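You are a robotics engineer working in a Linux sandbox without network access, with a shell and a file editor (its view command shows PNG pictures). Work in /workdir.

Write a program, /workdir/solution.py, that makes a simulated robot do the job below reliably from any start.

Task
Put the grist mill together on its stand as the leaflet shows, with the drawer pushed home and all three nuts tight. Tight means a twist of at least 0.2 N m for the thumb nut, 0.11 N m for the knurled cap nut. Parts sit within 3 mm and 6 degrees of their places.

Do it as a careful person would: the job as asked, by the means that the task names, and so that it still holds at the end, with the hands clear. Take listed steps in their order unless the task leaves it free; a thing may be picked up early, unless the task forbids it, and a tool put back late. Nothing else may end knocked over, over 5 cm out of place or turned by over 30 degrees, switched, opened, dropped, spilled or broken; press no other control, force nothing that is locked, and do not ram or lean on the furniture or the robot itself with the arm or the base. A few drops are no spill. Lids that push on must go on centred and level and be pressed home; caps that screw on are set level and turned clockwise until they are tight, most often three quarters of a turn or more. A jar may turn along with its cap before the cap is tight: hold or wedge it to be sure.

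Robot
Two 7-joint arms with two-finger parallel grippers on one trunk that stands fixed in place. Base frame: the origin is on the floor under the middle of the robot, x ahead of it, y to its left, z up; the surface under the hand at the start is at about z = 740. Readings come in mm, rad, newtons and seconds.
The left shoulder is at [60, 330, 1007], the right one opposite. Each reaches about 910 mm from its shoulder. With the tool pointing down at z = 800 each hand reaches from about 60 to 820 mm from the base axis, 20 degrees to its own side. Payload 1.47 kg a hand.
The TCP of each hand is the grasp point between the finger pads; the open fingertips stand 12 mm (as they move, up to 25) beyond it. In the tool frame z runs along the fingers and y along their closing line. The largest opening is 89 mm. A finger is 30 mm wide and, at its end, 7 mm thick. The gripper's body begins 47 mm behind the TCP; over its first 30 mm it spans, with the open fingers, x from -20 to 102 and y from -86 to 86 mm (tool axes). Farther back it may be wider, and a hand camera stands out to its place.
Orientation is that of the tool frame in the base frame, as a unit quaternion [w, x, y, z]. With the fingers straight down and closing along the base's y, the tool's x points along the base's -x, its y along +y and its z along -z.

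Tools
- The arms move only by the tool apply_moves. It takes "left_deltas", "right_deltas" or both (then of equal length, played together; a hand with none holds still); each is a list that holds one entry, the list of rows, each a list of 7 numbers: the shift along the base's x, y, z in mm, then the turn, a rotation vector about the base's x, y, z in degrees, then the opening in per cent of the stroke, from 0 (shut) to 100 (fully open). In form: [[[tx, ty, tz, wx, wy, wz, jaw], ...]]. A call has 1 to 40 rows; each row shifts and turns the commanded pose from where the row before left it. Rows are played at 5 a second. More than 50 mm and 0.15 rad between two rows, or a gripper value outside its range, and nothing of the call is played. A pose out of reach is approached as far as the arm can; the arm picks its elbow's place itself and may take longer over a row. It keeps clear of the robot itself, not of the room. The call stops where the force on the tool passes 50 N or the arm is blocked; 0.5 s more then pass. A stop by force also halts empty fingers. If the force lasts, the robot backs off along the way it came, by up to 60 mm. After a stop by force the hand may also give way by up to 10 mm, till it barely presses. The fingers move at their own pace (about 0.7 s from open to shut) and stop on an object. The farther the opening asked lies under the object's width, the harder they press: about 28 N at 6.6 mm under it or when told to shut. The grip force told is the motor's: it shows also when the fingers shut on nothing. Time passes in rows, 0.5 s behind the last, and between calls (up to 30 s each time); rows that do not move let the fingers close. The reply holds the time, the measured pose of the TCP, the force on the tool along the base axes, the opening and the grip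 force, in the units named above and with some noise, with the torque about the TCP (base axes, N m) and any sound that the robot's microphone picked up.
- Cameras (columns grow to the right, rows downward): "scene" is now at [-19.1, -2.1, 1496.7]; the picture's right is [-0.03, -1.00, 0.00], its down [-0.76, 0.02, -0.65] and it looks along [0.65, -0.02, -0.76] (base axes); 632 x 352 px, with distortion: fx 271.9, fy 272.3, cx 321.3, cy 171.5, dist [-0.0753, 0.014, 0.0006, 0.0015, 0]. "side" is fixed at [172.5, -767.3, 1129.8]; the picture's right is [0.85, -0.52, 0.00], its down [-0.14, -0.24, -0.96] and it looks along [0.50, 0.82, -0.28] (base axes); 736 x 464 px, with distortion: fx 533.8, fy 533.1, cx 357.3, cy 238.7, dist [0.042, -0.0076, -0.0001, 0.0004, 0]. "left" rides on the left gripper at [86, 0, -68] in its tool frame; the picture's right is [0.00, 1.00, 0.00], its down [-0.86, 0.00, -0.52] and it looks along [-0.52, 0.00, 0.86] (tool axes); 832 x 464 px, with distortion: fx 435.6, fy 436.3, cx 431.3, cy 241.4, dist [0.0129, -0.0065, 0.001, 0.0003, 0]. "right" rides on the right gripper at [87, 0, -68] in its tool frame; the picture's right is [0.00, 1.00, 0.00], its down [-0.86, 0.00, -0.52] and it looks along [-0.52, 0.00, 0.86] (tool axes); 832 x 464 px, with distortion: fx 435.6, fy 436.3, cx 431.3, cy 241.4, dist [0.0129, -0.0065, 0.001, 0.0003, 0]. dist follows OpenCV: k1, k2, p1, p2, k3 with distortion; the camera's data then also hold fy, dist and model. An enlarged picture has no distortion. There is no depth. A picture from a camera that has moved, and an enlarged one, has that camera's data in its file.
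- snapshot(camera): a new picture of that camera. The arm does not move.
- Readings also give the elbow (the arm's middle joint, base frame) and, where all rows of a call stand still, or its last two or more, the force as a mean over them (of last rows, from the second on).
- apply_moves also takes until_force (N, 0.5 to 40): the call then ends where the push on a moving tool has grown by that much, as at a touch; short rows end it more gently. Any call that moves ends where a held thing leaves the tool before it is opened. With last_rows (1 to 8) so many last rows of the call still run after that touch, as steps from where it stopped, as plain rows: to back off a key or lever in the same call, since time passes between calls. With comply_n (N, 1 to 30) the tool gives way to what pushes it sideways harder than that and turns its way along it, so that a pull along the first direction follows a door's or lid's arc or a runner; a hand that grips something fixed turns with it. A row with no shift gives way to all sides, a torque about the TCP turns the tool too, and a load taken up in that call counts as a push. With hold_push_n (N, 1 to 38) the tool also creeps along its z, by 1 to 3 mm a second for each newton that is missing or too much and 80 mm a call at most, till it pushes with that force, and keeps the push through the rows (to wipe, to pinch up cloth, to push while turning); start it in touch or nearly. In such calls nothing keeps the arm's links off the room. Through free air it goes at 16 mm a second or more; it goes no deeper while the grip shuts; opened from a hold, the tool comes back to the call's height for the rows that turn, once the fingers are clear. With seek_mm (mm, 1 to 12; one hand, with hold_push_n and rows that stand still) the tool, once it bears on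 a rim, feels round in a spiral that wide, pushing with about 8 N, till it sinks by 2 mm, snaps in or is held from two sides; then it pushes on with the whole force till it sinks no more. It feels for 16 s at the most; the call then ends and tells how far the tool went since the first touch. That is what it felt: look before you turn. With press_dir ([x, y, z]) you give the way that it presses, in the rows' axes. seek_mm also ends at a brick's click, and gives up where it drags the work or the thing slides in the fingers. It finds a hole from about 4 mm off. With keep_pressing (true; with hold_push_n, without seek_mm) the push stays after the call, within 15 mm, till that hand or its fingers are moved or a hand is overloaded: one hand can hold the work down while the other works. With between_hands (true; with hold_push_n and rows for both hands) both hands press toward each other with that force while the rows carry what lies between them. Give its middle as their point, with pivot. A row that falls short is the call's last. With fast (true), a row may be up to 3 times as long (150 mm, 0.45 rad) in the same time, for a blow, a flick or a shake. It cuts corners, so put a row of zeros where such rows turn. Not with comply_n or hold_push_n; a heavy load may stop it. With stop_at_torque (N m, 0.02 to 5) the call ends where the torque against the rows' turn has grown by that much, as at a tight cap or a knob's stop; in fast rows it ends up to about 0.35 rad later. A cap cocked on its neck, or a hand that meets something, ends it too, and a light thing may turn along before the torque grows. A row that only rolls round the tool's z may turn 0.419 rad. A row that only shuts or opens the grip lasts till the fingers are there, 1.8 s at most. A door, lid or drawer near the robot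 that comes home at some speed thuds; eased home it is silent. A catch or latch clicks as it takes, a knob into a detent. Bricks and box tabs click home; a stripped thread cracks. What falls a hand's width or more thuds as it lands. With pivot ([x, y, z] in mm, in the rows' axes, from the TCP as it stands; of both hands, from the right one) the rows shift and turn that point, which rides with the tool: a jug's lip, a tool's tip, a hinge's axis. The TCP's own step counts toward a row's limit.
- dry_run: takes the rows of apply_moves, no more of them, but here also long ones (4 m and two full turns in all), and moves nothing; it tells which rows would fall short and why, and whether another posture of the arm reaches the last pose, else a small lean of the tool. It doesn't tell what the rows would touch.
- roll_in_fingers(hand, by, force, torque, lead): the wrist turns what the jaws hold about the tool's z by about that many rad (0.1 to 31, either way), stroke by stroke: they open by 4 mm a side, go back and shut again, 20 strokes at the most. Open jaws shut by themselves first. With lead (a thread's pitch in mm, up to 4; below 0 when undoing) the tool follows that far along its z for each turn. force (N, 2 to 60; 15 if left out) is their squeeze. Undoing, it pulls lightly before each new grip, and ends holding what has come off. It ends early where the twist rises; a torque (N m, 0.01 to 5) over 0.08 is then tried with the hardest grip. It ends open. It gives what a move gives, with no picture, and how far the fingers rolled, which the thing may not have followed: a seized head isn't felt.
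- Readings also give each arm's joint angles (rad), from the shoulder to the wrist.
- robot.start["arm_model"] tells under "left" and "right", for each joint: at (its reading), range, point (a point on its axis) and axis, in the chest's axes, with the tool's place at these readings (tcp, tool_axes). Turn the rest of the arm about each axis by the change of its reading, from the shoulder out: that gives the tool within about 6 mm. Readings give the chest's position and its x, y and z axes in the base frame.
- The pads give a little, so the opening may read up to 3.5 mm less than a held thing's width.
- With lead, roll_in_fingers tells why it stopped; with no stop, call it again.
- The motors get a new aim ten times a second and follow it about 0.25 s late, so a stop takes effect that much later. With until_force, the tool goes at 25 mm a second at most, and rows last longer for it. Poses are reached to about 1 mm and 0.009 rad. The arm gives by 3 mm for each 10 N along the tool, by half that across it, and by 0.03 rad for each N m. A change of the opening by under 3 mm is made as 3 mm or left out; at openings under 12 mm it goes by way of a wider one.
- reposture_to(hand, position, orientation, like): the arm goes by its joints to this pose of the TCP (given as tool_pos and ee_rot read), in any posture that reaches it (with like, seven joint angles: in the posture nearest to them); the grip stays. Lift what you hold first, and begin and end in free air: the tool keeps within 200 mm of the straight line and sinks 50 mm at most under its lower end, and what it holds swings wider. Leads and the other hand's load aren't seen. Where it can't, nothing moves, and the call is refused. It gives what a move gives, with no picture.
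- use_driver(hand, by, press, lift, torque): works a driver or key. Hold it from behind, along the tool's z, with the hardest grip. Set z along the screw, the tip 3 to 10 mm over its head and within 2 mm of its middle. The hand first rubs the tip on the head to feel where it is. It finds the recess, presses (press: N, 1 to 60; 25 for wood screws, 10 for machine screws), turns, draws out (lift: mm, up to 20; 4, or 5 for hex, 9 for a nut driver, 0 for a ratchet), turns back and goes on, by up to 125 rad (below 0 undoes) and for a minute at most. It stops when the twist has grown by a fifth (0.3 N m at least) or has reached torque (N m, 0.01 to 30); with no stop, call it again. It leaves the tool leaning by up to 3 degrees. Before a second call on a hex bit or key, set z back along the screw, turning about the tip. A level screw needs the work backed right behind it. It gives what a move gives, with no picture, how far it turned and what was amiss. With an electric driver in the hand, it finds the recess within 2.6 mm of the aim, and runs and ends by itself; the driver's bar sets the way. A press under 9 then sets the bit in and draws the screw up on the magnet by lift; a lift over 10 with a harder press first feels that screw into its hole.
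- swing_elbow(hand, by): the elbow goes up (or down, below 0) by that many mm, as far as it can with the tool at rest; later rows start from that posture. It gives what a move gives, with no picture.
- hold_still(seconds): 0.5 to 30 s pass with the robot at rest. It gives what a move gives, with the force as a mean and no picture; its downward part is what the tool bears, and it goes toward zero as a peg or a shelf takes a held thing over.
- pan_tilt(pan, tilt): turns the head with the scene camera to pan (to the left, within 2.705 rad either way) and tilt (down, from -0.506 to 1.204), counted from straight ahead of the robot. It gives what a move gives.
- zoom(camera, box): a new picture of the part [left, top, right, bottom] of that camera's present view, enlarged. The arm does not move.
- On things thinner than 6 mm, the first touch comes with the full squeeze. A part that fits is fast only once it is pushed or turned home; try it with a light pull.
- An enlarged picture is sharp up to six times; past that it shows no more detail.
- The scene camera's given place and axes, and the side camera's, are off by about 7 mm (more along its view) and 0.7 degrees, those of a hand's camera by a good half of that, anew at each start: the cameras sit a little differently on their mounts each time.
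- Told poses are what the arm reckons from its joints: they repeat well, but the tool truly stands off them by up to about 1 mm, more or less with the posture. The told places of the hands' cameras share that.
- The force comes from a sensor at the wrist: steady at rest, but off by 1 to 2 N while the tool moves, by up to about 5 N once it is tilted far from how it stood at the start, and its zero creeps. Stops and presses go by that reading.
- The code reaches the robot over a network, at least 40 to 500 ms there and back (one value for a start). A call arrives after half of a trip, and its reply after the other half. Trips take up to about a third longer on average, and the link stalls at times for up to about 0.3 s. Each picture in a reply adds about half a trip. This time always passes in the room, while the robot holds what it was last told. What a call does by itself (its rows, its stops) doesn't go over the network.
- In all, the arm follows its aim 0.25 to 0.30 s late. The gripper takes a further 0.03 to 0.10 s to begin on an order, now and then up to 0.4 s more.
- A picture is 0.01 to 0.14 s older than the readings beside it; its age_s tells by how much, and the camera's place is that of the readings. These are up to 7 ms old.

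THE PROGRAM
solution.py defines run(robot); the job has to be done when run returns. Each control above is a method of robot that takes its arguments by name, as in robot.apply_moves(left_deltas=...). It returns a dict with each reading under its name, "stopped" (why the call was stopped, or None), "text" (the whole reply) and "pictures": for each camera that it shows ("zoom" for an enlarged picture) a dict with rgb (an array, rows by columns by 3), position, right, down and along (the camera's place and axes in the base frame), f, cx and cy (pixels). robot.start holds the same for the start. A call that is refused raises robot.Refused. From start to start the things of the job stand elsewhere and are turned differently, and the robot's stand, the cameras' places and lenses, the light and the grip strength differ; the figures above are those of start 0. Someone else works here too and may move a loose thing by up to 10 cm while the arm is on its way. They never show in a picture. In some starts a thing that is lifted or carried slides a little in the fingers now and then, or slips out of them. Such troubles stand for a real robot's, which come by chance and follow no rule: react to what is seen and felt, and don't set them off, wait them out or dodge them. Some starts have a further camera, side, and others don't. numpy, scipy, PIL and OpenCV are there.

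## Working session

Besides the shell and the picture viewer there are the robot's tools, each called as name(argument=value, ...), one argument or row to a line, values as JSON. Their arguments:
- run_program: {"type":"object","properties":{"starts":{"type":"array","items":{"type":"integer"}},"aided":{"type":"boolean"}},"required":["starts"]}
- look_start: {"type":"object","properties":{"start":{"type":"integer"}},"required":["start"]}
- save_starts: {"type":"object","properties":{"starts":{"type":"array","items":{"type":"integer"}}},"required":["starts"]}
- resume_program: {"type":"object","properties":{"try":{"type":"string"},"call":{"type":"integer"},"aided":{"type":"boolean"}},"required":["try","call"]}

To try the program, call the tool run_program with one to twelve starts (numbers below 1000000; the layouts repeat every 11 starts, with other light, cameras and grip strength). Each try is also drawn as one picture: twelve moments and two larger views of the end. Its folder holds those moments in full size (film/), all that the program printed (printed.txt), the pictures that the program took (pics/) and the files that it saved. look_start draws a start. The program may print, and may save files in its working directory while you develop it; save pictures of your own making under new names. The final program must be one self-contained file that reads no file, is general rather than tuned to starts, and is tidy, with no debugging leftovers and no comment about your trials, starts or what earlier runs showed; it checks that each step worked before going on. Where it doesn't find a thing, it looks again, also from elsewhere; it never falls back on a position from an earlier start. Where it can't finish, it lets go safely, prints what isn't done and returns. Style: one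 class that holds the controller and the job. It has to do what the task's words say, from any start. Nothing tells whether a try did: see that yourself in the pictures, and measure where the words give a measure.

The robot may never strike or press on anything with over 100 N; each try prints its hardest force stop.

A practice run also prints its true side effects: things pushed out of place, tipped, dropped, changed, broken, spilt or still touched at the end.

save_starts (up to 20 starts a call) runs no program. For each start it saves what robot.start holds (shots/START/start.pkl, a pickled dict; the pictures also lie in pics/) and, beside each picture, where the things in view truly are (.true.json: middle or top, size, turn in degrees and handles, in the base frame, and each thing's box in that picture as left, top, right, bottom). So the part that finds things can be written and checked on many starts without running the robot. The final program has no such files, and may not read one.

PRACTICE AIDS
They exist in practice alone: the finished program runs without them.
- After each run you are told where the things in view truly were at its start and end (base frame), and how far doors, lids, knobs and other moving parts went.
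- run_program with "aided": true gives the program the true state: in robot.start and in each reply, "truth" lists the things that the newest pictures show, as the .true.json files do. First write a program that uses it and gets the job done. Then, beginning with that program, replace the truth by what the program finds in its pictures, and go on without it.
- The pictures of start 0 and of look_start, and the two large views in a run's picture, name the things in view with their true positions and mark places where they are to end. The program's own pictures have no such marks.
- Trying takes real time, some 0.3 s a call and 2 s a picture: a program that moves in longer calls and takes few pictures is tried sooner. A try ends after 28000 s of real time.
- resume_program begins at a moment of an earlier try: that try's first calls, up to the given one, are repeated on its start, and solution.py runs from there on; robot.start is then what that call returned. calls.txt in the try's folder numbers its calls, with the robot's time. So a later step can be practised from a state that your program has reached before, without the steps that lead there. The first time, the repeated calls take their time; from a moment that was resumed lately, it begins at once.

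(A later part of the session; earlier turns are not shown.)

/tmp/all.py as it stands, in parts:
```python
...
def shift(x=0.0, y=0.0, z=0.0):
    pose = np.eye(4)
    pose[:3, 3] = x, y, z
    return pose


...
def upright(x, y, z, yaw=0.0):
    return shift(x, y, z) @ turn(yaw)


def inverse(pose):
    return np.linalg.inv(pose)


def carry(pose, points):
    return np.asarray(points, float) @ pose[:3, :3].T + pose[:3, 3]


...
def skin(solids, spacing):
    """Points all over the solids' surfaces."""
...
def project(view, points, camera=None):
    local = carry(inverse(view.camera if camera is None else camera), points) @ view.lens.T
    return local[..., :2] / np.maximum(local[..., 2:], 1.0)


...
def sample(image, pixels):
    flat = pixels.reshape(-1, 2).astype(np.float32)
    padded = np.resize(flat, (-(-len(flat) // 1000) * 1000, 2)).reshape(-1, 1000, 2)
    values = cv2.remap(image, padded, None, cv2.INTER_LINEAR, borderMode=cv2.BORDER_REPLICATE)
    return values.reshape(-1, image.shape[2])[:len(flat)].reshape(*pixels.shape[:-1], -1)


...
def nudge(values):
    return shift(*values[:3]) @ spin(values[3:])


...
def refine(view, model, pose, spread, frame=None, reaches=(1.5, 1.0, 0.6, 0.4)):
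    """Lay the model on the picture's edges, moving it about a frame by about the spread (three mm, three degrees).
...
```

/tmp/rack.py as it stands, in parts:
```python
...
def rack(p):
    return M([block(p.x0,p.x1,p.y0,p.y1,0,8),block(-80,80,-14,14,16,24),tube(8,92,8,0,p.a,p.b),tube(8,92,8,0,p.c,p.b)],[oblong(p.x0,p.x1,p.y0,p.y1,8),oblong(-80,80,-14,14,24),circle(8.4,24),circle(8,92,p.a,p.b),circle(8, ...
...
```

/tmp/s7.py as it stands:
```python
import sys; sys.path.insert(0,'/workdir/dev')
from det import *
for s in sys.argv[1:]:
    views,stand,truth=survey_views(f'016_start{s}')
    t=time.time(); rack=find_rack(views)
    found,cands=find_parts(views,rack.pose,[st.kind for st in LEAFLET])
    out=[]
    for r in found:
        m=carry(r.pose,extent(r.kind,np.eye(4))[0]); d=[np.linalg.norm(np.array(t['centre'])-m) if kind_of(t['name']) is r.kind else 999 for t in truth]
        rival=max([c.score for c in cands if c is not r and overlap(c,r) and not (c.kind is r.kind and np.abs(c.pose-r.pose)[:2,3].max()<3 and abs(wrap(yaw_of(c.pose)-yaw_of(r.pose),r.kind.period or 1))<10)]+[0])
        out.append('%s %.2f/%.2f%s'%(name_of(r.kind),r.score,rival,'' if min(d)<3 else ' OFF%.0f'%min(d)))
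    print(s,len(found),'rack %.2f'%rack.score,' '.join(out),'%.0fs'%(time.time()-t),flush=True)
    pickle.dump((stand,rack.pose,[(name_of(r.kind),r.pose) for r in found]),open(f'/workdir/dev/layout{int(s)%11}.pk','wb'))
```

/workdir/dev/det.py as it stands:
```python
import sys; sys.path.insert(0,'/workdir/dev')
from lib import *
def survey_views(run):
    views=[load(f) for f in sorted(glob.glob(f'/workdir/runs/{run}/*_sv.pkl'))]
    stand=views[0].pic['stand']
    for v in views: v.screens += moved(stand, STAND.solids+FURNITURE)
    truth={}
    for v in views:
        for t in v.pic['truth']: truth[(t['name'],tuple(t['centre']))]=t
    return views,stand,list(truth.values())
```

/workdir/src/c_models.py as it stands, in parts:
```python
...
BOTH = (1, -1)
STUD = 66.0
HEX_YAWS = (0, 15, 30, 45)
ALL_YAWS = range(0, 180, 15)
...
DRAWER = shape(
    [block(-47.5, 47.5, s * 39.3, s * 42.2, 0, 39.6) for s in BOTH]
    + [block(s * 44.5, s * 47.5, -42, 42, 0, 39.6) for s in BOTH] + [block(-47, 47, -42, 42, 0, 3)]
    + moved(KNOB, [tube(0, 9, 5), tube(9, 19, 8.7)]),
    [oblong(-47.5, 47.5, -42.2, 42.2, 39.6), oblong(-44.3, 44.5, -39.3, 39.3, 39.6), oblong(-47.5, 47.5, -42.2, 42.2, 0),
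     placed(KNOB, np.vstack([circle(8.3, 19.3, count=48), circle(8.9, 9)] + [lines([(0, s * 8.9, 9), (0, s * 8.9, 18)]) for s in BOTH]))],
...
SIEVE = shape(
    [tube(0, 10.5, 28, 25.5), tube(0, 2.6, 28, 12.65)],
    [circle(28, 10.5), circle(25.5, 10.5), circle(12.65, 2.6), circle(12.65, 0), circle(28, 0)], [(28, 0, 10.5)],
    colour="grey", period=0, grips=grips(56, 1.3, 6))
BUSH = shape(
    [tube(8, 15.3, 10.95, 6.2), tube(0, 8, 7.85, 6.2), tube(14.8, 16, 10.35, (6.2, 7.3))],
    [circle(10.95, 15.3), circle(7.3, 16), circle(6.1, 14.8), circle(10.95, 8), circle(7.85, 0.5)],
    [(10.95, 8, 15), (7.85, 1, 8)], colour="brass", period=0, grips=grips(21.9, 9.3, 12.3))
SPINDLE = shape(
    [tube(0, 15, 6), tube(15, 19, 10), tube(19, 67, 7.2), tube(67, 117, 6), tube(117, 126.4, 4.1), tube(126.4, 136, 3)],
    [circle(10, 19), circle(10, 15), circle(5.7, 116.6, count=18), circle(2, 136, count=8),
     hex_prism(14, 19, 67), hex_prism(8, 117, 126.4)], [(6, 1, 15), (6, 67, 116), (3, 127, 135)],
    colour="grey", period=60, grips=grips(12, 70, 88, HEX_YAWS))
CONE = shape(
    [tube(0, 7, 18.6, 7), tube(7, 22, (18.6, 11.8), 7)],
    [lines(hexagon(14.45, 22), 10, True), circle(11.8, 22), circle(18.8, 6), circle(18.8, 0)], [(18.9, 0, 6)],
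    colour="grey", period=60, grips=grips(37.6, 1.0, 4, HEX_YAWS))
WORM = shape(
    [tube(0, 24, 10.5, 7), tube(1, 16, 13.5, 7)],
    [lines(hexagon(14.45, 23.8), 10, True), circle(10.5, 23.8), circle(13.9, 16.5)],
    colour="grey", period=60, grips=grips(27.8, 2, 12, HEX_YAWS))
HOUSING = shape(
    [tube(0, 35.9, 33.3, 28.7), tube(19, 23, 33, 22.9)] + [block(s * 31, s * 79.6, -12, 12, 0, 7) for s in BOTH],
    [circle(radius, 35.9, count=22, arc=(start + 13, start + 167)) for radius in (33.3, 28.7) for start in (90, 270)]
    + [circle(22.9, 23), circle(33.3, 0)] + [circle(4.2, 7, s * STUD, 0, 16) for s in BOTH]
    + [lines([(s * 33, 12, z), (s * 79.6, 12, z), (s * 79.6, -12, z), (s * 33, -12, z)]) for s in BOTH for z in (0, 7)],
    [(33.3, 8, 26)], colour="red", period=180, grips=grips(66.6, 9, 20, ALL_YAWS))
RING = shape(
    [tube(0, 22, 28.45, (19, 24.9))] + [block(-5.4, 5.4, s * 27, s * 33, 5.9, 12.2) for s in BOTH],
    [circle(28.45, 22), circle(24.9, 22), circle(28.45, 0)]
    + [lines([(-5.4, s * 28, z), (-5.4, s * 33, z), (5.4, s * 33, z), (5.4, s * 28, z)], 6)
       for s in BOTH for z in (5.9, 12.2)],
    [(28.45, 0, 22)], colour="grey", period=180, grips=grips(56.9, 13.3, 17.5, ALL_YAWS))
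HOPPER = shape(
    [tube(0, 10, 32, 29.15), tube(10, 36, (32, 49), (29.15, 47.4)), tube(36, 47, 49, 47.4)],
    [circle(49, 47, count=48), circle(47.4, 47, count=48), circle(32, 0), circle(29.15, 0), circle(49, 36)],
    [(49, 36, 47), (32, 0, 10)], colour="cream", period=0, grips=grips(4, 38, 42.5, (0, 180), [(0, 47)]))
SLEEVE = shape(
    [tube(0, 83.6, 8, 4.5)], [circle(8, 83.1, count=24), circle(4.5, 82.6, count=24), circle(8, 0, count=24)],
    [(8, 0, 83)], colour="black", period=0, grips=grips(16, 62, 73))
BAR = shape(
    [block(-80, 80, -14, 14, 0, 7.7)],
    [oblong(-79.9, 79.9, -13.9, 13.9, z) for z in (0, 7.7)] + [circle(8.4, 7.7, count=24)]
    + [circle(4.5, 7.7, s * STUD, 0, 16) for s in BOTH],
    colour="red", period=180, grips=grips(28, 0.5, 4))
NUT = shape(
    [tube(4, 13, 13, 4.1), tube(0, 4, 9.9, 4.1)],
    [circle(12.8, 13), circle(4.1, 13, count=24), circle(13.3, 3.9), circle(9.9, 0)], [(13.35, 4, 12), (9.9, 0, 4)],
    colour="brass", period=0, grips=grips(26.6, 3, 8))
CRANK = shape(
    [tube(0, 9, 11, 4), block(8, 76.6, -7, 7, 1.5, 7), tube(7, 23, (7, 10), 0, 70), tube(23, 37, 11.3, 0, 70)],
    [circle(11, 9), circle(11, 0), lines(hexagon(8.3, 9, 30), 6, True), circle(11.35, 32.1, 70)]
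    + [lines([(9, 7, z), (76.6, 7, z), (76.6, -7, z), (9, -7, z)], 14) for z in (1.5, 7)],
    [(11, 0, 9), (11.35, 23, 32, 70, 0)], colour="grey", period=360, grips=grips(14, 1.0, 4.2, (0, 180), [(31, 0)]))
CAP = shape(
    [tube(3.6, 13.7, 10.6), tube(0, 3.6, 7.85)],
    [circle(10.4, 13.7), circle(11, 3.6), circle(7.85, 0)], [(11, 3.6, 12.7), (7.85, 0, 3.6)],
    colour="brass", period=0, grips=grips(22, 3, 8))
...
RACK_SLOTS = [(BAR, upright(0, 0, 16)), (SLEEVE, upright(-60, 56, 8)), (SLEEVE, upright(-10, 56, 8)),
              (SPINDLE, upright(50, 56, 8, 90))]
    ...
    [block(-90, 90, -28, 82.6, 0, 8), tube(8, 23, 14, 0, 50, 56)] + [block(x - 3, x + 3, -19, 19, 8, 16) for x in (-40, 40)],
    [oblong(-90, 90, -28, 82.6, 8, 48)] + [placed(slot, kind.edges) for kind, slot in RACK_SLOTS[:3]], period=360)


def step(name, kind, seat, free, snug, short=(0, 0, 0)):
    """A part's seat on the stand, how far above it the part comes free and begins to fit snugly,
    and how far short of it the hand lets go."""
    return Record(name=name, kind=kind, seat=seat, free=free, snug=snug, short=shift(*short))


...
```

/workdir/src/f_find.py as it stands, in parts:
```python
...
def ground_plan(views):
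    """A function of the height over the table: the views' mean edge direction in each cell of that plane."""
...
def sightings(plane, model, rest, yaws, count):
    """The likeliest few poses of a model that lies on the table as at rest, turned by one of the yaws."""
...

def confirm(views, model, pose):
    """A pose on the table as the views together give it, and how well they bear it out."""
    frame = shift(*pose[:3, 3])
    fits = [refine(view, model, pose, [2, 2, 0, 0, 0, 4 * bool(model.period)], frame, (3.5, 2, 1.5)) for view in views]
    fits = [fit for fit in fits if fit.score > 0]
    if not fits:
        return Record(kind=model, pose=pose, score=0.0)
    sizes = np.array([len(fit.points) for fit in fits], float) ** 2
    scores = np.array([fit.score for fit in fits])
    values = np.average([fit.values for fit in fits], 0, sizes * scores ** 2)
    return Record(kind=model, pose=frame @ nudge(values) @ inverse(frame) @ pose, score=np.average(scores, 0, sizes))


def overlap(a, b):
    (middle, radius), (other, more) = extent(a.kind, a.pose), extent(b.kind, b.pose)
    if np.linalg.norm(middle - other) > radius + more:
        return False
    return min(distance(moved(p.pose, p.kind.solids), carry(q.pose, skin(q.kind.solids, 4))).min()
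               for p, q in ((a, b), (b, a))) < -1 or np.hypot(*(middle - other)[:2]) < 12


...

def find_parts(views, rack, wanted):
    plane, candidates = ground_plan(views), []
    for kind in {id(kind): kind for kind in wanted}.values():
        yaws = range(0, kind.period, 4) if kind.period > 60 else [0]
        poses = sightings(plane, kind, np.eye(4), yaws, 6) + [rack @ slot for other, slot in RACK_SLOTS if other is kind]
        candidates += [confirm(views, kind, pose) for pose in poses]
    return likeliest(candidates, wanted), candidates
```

```bash
cd /workdir; grep -B16 -A12 "pushed to" runs/012_start0/printed.txt | cut -c1-200 | head -44;  grep -B3 "gripped" runs/012_start0/printed.txt | grep -E "apply" | grep -o " w[0-9.]*" | tr '\n' ' '; grep -E "PLAN|seen|gripped|load still|stand 0|after" runs/012_start0/printed.txt | cut -c1-140 | tail -66
```

```text
#61 t132 repos l  -> [495.  -70.9 838. ] w3.8 F[0.0, 0.0, -1.0] M[-0.04, 0.03, 0.01] j7 -2.38 
#63 look left drawer
   load still 0.66 [ 0.09 -0.13  0.16  0.15 -0.54  0.48] slid 0.69 [ 0.03 -0.09  0.46 -0.06 -0.72  0.57]
   stand 0.00 0 0
#64 t135 apply l[ 0.3  0.  -4.8  0.2  0.5  0.5]  -> [494.8 -70.8 832.8] w3.8 F[0.0, -0.1, -0.4] M[-0.03, 0.02, 0.01] j7 -2.37 
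#65 t138 apply l[  0.    0.  -38.8   0.    0.    0. ] {'until_force': 6} -> [494.8 -70.1 794.1] w3.8 F[0.2, 0.2, -0.6] M[-0.07, 0.05, 0.01] j7 -2.37 
#66 t141 apply l[56.  0.  0.  0.  0.  0.] {'until_force': 8} -> [551.2 -69.7 794.2] w3.8 F[0.0, 0.1, -1.0] M[-0.05, 0.02, 0.01] j7 -2.44 
   AT [-48.06   0.7    1.3 ] rot[0.18 0.16 0.12]
#67 t143 apply l[0. 0. 0. 0. 0. 0.]  -> [551.2 -70.  794.3] w8.0 F[-0.2, 0.2, -0.1] M[-0.02, -0.01, 0.01] j7 -2.44 
#68 t144 apply l[ 0.  0. 12.  0.  0.  0.] {'until_force': 8} -> [550.9 -70.2 806.3] w8.0 F[0.0, -0.2, 0.6] M[0.03, 0.0, 0.02] j7 -2.44 
#69 t146 apply l[0. 0. 0. 0. 0. 0.]  -> [551.  -70.1 806.1] w16.6 F[-0.1, 0.1, 0.3] M[-0.01, -0.01, 0.01] j7 -2.44 
#70 t149 apply l[ 0.  0. 38.  0.  0.  0.] {'until_force': 8} -> [550.8 -70.6 843.8] w16.6 F[0.1, 0.3, -0.1] M[-0.03, 0.01, 0.0] j7 -2.44 
#71 t150 apply l[0. 0. 0. 0. 0. 0.]  -> [550.9 -70.6 843.6] w0.0 F[0.1, 0.2, 0.2] M[-0.03, 0.0, 0.0] j7 -2.44 
#72 t152 apply l[-67.1  40.3  -7.4  -0.3  -0.6   0.2]  -> [483.6 -29.7 835.9] w0.0 F[-0.1, 0.3, 0.1] M[-0.03, -0.01, 0.01] j7 -2.41 
#73 t155 apply l[  0.   0. -50.   0.   0.   0.] {'until_force': 6} -> [483.7 -29.8 786. ] w0.0 F[0.2, 0.0, 0.5] M[-0.01, 0.03, 0.0] j7 -2.42 
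#74 t159 apply l[68.  0.  0.  0.  0.  0.] {'until_force': 10} -> [543.1 -30.7 786. ] w0.0 F[-1.2, -0.2, 0.4] M[-0.01, 0.02, 0.0] j7 -2.49 stopped in row 14 (left hand): TOUCH
   pushed to [-1.12 -0.83  0.76] rot[0.   0.46 0.34]
#75 t161 apply l[8.9 0.  0.  0.  0.  0. ] {'until_force': 20} -> [543.3 -30.4 786. ] w0.0 F[-16.6, 4.2, 5.3] M[0.0, 0.08, 0.07] j7 -2.48 
   pushed to [-1.32 -0.53  0.76] rot[-0.34  0.8   0.  ]
#76 t162 apply l[0. 0. 0. 0. 0. 0.] {'until_force': 30} -> [543.3 -30.4 786. ] w0.0 F[-16.3, 4.1, 5.2] M[0.01, 0.1, 0.07] j7 -2.48 
   pushed to [-1.32 -0.53  0.76] rot[-0.34  0.8   0.  ]
#77 t163 apply l[-25.   0.   0.   0.   0.   0.]  -> [527.  -29.1 786.5] w0.0 F[0.3, 0.3, 0.6] M[-0.04, 0.04, 0.01] j7 -2.45 
#78 t165 apply l[ 0.  0. 70.  0.  0.  0.]  -> [527.2 -29.1 856.4] w0.0 F[0.0, 0.2, 0.0] M[-0.03, -0.01, 0.01] j7 -2.45 
#80 look left drawer
#82 look right drawer
   TRUTH [('grits drawer', [615.0, -31.0, 766.0], -90.0, 0, [746.0, 786.0])]
PLAN sieve ring left lean 0 cost 5.7
#83 t173 apply l[0. 0. 0. 0. 0. 0.]  -> [527.2 -29.5 856.5] w70.1 F[0.3, 0.5, 0.0] M[-0.08, 0.05, 0.01] j7 -2.45 
#84 t176 repos l  -> [ 457.3   24.6 1004.8] w70.1 F[-0.1, -0.4, 0.1] M[0.05, -0.02, 0.01] j7 -2.48 
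#85 t182 repos l  -> [719.6 437.6 823.4] w70.1 F[0.3, 0.0, 0.1] M[0.0, 0.04, 0.01] j7 2.16 
#87 look left sieve ring
   seen 0.79 [-0.43 -0.72  0.  ] rot[ 0. -0. -0.]
#88 t186 apply l[-0.5 -0.4 -9.9  0.   0.   0. ]  -> [719.  437.6 813.6] w70.1 F[-0.1, -0.2, -0.2] M[0.03, -0.01, 0.0] j7 2.15 
 w42.2  w26.9  w41.6  w26.9  w27.5  w14.1  w17.3  w3.8  w70.1  w55.7  w35.8  w21.8  w25.6  w12.2  w51.8  w38.1  w41.9  w26.9  w80.3  w67.5  w71.0  w57.0  w17.6  w3.5  w30.1  w16.0  w30.1  w16.0  w41.9  w28.2 PLAN sieve ring left lean 0 cost 5.7
   seen 0.79 [-0.43 -0.72  0.  ] rot[ 0. -0. -0.]
   gripped 0.69 [-0.03 -0.22  0.  ] rot[ 0. -0. -0.] in hand [-0.02 -0.15  0.25]
   load still 0.71 [ 0.09 -0.08 -0.07  0.02 -0.34  0.  ] slid 0.74 [ 0.64 -0.07 -0.56 -0.07 -0.2  -0.  ]
   stand 0.88 [-0.06 -0.1  -0.    0.    0.    0.04] 147
   after 0.66 [ 0.19 -0.38  0.  ] rot[ 0. -0.  0.]
PLAN lower bush right lean 0 cost 0.4
   seen 0.85 [-0.21  0.77  0.  ] rot[-0. -0. -0.]
   gripped 0.82 [ 0.25  0.66 -0.  ] rot[0. 0. 0.] in hand [ 0.05  0.12 -0.07]
   load still 0.82 [-0.02  0.09 -0.03 -0.04 -0.11 -0.  ] slid 0.82 [-0.23  0.08  0.14 -0.03 -0.66 -0.  ]
   stand 0.83 [-0.28  0.04  0.   -0.   -0.   -0.02] 174
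   after 0.75 [ 0.06 -0.19  0.  ] rot[ 0. -0. -0.]
PLAN spindle right lean 0 cost 0.0
   seen 0.74 [-0.74  0.34 -0.  ] rot[-0.   -0.    1.88]
   gripped 0.90 [ 0.23 -0.25  0.  ] rot[-0.    0.   -2.59] in hand [ 0.27 -0.01 -0.16]
   load still 0.73 [-0.04 -0.03 -0.06  0.04 -0.06 -0.02] slid 0.67 [-2.21 -0.    1.54  0.09  3.18 -0.04]
   stand 0.87 [ 0.04 -0.02 -0.   -0.   -0.   -0.01] 142
   after 0.73 [ 0.26 -0.07 -0.  ] rot[-0.   -0.    0.61]
PLAN cone burr left lean -48 cost 4.4
   seen 0.65 [-0.89  0.34  0.  ] rot[0.   0.   0.04]
   gripped 0.72 [ 0.61 -0.65 -0.  ] rot[-0.   0.   0.4] in hand [-0.88 -0.29  0.13]
   load still 0.65 [-0.02  0.14 -0.11  0.03  0.08  0.08] slid 0.69 [ 1.07  0.09 -1.58 -0.   -1.67 -0.  ]
   stand 0.73 [-0.43 -0.24  0.    0.    0.   -0.05] 56
   after 0.46 [-0.82  0.7   0.  ] rot[ 0.    0.   -0.57]
PLAN feed worm left lean -48 cost 4.4
   seen 0.71 [-0.16  0.63  0.  ] rot[-0.    0.   -0.17]
   gripped 0.55 [-0.18 -0.21  0.  ] rot[-0.   0.   0.1] in hand [-0.11 -0.24  0.34]
   load still 0.65 [ 0.05  0.03 -0.04  0.06  0.01  0.11] slid 0.74 [1.38 0.08 0.   0.01 4.62 0.05]
   stand 0.67 [-0.09 -0.8  -0.   -0.    0.   -0.1 ] 90
   after 0.85 [-0.36  0.35  0.  ] rot[-0.    0.   -2.66]
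PLAN burr housing left lean -42 cost 16.5
   seen 0.81 [ 0.01 -0.47  0.  ] rot[0.  0.  0.1]
   gripped 0.52 [ 0.51 -0.3   0.  ] rot[ 0.   -0.    0.33] in hand [-0.37 -0.53  0.42]
   load still 0.63 [ 0.2   0.13  0.01  0.19 -0.14  0.62] slid 0.73 [ 1.09  0.22 -1.25 -0.19 -0.4  -0.15]
   stand 0.75 [ 0.03 -0.93 -0.   -0.   -0.   -0.12] 52
   after 0.62 [-1.19  0.14  0.  ] rot[-0.   -0.    0.43]
PLAN ring burr left lean -55 cost 5.4
   seen 0.92 [-1.36 -0.45 -0.  ] rot[-0.   -0.    0.33]
   gripped 0.82 [ 0.06 -0.13 -0.  ] rot[0.   0.   0.12] in hand [-0.35 -0.25 -0.01]
   load still 0.87 [ 0.01  0.06  0.   -0.22 -0.2   0.41] slid 0.88 [ 0.06  0.07  0.07 -0.24 -0.93  0.4 ]
   stand 0.00 0 5
   after 0.92 [-1.07 -0.31 -0.  ] rot[-0.   -0.   -0.36]
PLAN hopper left lean -37 cost 4.6
   seen 0.93 [-0.72  0.27  0.  ] rot[-0. -0. -0.]
   gripped 0.87 [ 0.71 -0.2   0.  ] rot[-0. -0. -0.] in hand [-0.23 -0.28 -0.7 ]
   load still 0.47 [-0.03  0.53  0.04 -0.2  -0.09 -0.45] slid 0.74 [-0.98  0.14  2.58 -0.56 -1.16 -1.18]
   stand 0.88 [-0.19 -0.27  0.   -0.   -0.   -0.01] 44
   after 0.93 [ 0.28 -0.04  0.  ] rot[-0. -0. -0.]
PLAN left sleeve right lean -10 cost 1.2
   seen 0.91 [-0.07  0.15  0.  ] rot[-0. -0. -0.]
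   gripped 0.85 [-0.27 -0.01 -0.  ] rot[-0. -0. -0.] in hand [0.82 0.   0.1 ]
   load still 0.73 [ 0.01  0.29  0.04 -0.04 -0.06 -0.02] slid 0.77 [-4.56  0.12  3.95  0.04  1.71  0.02]
   stand 0.87 [-0.16 -0.11  0.   -0.   -0.   -0.  ] 100
   after 0.89 [0.59 0.25 0.  ] rot[ 0.  0. -0.]
PLAN right sleeve right lean 0 cost 0.4
   seen 0.89 [-0.08 -0.19 -0.  ] rot[-0. -0.  0.]
   gripped 0.69 [ 0.22  0.25 -0.  ] rot[-0.  0.  0.] in hand [-0.36  0.02 -0.02]
   load still 0.78 [ 0.03  0.19  0.01  0.16  0.06 -0.  ] slid 0.78 [ 0.28  0.21 -0.22  0.16 -0.03 -0.  ]
   stand 0.77 [ 0.08 -0.18  0.   -0.   -0.   -0.02] 124
   after 0.87 [ 0.54 -0.32  0.  ] rot[-0.  0. -0.]
PLAN bridge bar right lean 0 cost 0.4
   seen 0.88 [ 0.83 -0.07  0.  ] rot[-0.    0.   -0.04]
   gripped 0.88 [-0.54 -0.08  0.  ] rot[-0.    0.    0.01] in hand [ 0.58  0.27 -0.35]
   load still 0.89 [ 0.08 -0.17 -0.06  0.02  0.06  0.03] slid 0.89 [ 0.11 -0.17 -0.19  0.01  0.15  0.03]
   stand 0.76 [ 0.42 -0.   -0.    0.   -0.   -0.02] 22
   after 0.79 [0.5  0.26 0.  ] rot[-0.  -0.  -0.2]
```

```bash
cd /workdir; cp -r src /tmp/src_old; python3 - <<'E'
import re
p='/workdir/src/c_models.py'; s=open(p).read()
for c,w in (('brown',1),('brass',1),('red',1),('grey',-1),('cream',-1),('black',0)):
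    s=s.replace('colour="%s"'%c,'tint=%s'%{1:'WARM',-1:'COOL',0:'0'}[w])
s=s.replace("STUD = 66.0\n","WARM, COOL = 1, -1\nSTUD = 66.0\n")
s=s.replace("for kind, slot in RACK_SLOTS[:3]], period=360)","for kind, slot in RACK_SLOTS[:3]], tint=0, period=360)")
i=s.index('def step(')
s=s[:i]+'''def step(name, kind, seat, free, stop=0.0, press=3.0, pitch=0.0, torque=0.0):
    """A part's seat on the stand, and the heights over it at which the part comes free and at which the hand stops.

    The hand presses so much farther to feel the seat. A nut rests at the stop until it is screwed down.
    """
    return Record(name=name, kind=kind, seat=seat, free=free, stop=stop, press=press, pitch=pitch, torque=torque)


LEAFLET = [
    step("drawer", DRAWER, upright(-4, 0, -52), 45),
    step("sieve ring", SIEVE, upright(0, 0, 0), 8),
    step("lower bush", BUSH, upright(0, 0, 0), 11, stop=2.5, press=5),
    step("spindle", SPINDLE, upright(0, 0, 1), 15),
    step("cone burr", CONE, upright(0, 0, 20), 117),
    step("feed worm", WORM, upright(0, 0, 42), 95),
    step("burr housing", HOUSING, upright(0, 0, 0, 90), 137),
    step("ring burr", RING, upright(0, 0, 23, 90), 113),
    step("hopper", HOPPER, upright(0, 0, 36), 101),
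    step("left sleeve", SLEEVE, upright(0, STUD, 8), 105, stop=16, press=0),
    step("right sleeve", SLEEVE, upright(0, -STUD, 8), 105, stop=16, press=0),
    step("bridge bar", BAR, upright(0, 0, 92, 90), 45),
    step("left thumb nut", NUT, upright(0, STUD, 100), 13, stop=7.5, pitch=1.25, torque=0.33),
    step("right thumb nut", NUT, upright(0, -STUD, 100), 13, stop=7.5, pitch=1.25, torque=0.33),
    step("upper bush", BUSH, upright(0, 0, 92), 45),
    step("crank", CRANK, upright(0, 0, 118, -30), 19),
    step("cap nut", CAP, upright(0, 0, 127), 10, stop=6.3, pitch=1.0, torque=0.2),
]
ROTOR = (SPINDLE, CONE, WORM, CRANK)
'''
open(p,'w').write(s)

p='/workdir/src/f_find.py'; s=open(p).read()
i=s.index('def confirm('); j=s.index('def overlap(')
s=s[:i]+'''def wrong_tint(view, model, pose):
    """From 0 to 1, how far a thing's colour is from the model's, which is warmer or cooler than the table."""
    under, table = sample(view.image, project(view, carry(pose, skin(model.solids, 4)))), view.image[::8, ::8]
    warmth = np.median(under[:, 0] - under[:, 2]) - np.median(table[..., 0] - table[..., 2])
    return np.clip((0.1 - warmth) * model.tint / 0.15, 0, 1)


def confirm(views, model, pose):
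    """A pose on the table as the views together give it, and how well they bear it out."""
    for spread, reaches in ((2.0, (3.5, 2)), (0.25, (1.5,))):
        frame = shift(*pose[:3, 3])
        fits = [refine(view, model, pose, spread * np.array([1, 1, 0, 0, 0, 2]), frame, reaches) for view in views]
        views, fits = [view for view, fit in zip(views, fits) if fit.score], [fit for fit in fits if fit.score]
        if not fits:
            return Record(kind=model, pose=pose, score=0.0)
        sizes, scores = np.array([len(fit.points) for fit in fits]) ** 2.0, np.array([fit.score for fit in fits])
        pose = frame @ nudge(np.average([fit.values for fit in fits], 0, sizes * scores ** 2)) @ inverse(frame) @ pose
    scores -= [0.25 * wrong_tint(view, model, pose) for view in views]
    return Record(kind=model, pose=pose, score=np.average(scores, 0, sizes))


'''+s[j:]
s=s.replace('''def find_parts(views, rack, wanted):
    plane, candidates = ground_plan(views), []''','''def find_parts(views, rack, wanted):
    plane, candidates = ground_plan(views), []''')
s=s.replace('''        poses = sightings(plane, kind, np.eye(4), yaws, 6) + [rack @ slot for other, slot in RACK_SLOTS if other is kind]
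        candidates += [confirm(views, kind, pose) for pose in poses]
''','''        poses = [pose for pose in sightings(plane, kind, np.eye(4), yaws, 8) if not overlap(rack, Record(kind=kind, pose=pose))]
        poses += [rack.pose @ slot for other, slot in RACK_SLOTS if other is kind]
        candidates += [confirm(views, kind, pose) for pose in poses]
''')
open(p,'w').write(s)
E
sed -i 's/find_parts(views,rack.pose,/find_parts(views,rack,/' /tmp/s7.py
(python3 /tmp/s7.py 11 12 13 14 15 &  python3 /tmp/s7.py 16 17 18 19 21; wait) | sed 's/ OFF999//'
```

```text
16 17 rack 0.66 drawer 0.60/0.38 sieve 0.57/0.14 bush 0.57/0.49 bush 0.60/0.55 spindle 0.66/0.00 cone 0.60/0.39 worm 0.53/0.31 housing 0.69/0.47 ring 0.68/0.57 hopper 0.59/0.28 sleeve 0.72/0.00 sleeve 0.76/0.00 bar 0.68/0.00 nut 0.66/0.34 nut 0.57/0.34 crank 0.63/0.31 cap 0.64/0.34 15s
11 17 rack 0.65 drawer 0.60/0.43 sieve 0.60/0.36 bush 0.65/0.61 bush 0.71/0.63 spindle 0.62/0.00 cone 0.67/0.45 worm 0.54/0.42 housing 0.66/0.40 ring 0.66/0.59 hopper 0.58/0.33 sleeve 0.73/0.00 sleeve 0.78/0.00 bar 0.72/0.00 nut 0.63/0.29 nut 0.63/0.37 crank 0.60/0.35 cap 0.65/0.30 16s
17 17 rack 0.61 drawer 0.68/0.40 sieve 0.68/0.00 bush 0.63/0.64 bush 0.63/0.62 spindle 0.52/0.00 cone 0.58/0.36 worm 0.51/0.37 housing 0.78/0.56 ring 0.73/0.59 hopper 0.66/0.29 sleeve 0.59/0.00 sleeve 0.59/0.00 bar 0.71/0.00 nut 0.65/0.33 nut 0.64/0.32 crank 0.66/0.51 cap 0.65/0.25 15s
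12 17 rack 0.62 drawer 0.60/0.51 sieve 0.60/0.30 bush 0.66/0.51 bush 0.65/0.49 spindle 0.64/0.00 cone 0.63/0.38 worm 0.58/0.38 housing 0.76/0.43 ring 0.69/0.60 hopper 0.68/0.30 sleeve 0.78/0.00 sleeve 0.72/0.00 bar 0.68/0.00 nut 0.66/0.26 nut 0.64/0.33 crank 0.70/0.50 cap 0.69/0.24 16s
18 17 rack 0.60 drawer 0.47/0.33 sieve 0.58/0.28 bush 0.63/0.60 bush 0.59/0.56 spindle 0.63/0.00 cone 0.52/0.37 worm 0.54/0.35 housing 0.70/0.37 ring 0.65/0.54 hopper 0.52/0.28 sleeve 0.63/0.00 sleeve 0.59/0.00 bar 0.68/0.00 nut 0.60/0.23 nut 0.60/0.32 crank 0.60/0.29 cap 0.59/0.29 15s
13 17 rack 0.65 drawer 0.60/0.31 sieve 0.60/0.33 bush 0.67/0.67 bush 0.65/0.57 spindle 0.57/0.00 cone 0.60/0.38 worm 0.60/0.45 housing 0.65/0.36 ring 0.63/0.55 hopper 0.54/0.26 sleeve 0.62/0.00 sleeve 0.80/0.00 bar 0.72/0.00 nut 0.55/0.19 nut 0.59/0.26 crank 0.59/0.20 cap 0.56/0.31 15s
19 17 rack 0.57 drawer 0.38/0.29 sieve 0.52/0.33 bush 0.62/0.60 bush 0.57/0.53 spindle 0.58/0.00 cone 0.55/0.37 worm 0.40/0.37 housing 0.66/0.39 ring 0.63/0.52 hopper 0.52/0.33 sleeve 0.60/0.00 sleeve 0.65/0.00 bar 0.58/0.00 nut 0.59/0.37 nut 0.56/0.32 crank 0.56/0.09 cap 0.63/0.22 15s
14 17 rack 0.61 drawer 0.66/0.40 sieve 0.57/0.27 bush 0.63/0.51 bush 0.64/0.58 spindle 0.56/0.00 cone 0.51/0.35 worm 0.50/0.34 housing 0.71/0.52 ring 0.67/0.61 hopper 0.66/0.29 sleeve 0.62/0.00 sleeve 0.71/0.00 bar 0.65/0.00 nut 0.66/0.35 nut 0.52/0.26 crank 0.60/0.40 cap 0.67/0.40 16s
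21 17 rack 0.62 drawer 0.44/0.27 sieve 0.54/0.34 bush 0.61/0.60 bush 0.59/0.52 spindle 0.55/0.00 cone 0.50/0.30 worm 0.61/0.42 housing 0.73/0.39 ring 0.60/0.52 hopper 0.51/0.34 sleeve 0.58/0.00 sleeve 0.73/0.00 bar 0.63/0.00 nut 0.68/0.36 nut 0.57/0.25 crank 0.52/0.25 cap 0.66/0.35 15s
15 17 rack 0.58 drawer 0.48/0.39 OFF4 sieve 0.60/0.39 bush 0.67/0.64 bush 0.65/0.67 spindle 0.55/0.00 cone 0.49/0.36 worm 0.50/0.34 housing 0.67/0.39 ring 0.64/0.57 hopper 0.63/0.36 sleeve 0.67/0.00 sleeve 0.56/0.00 bar 0.63/0.00 nut 0.59/0.30 nut 0.56/0.30 crank 0.60/0.27 cap 0.59/0.32 16s
```

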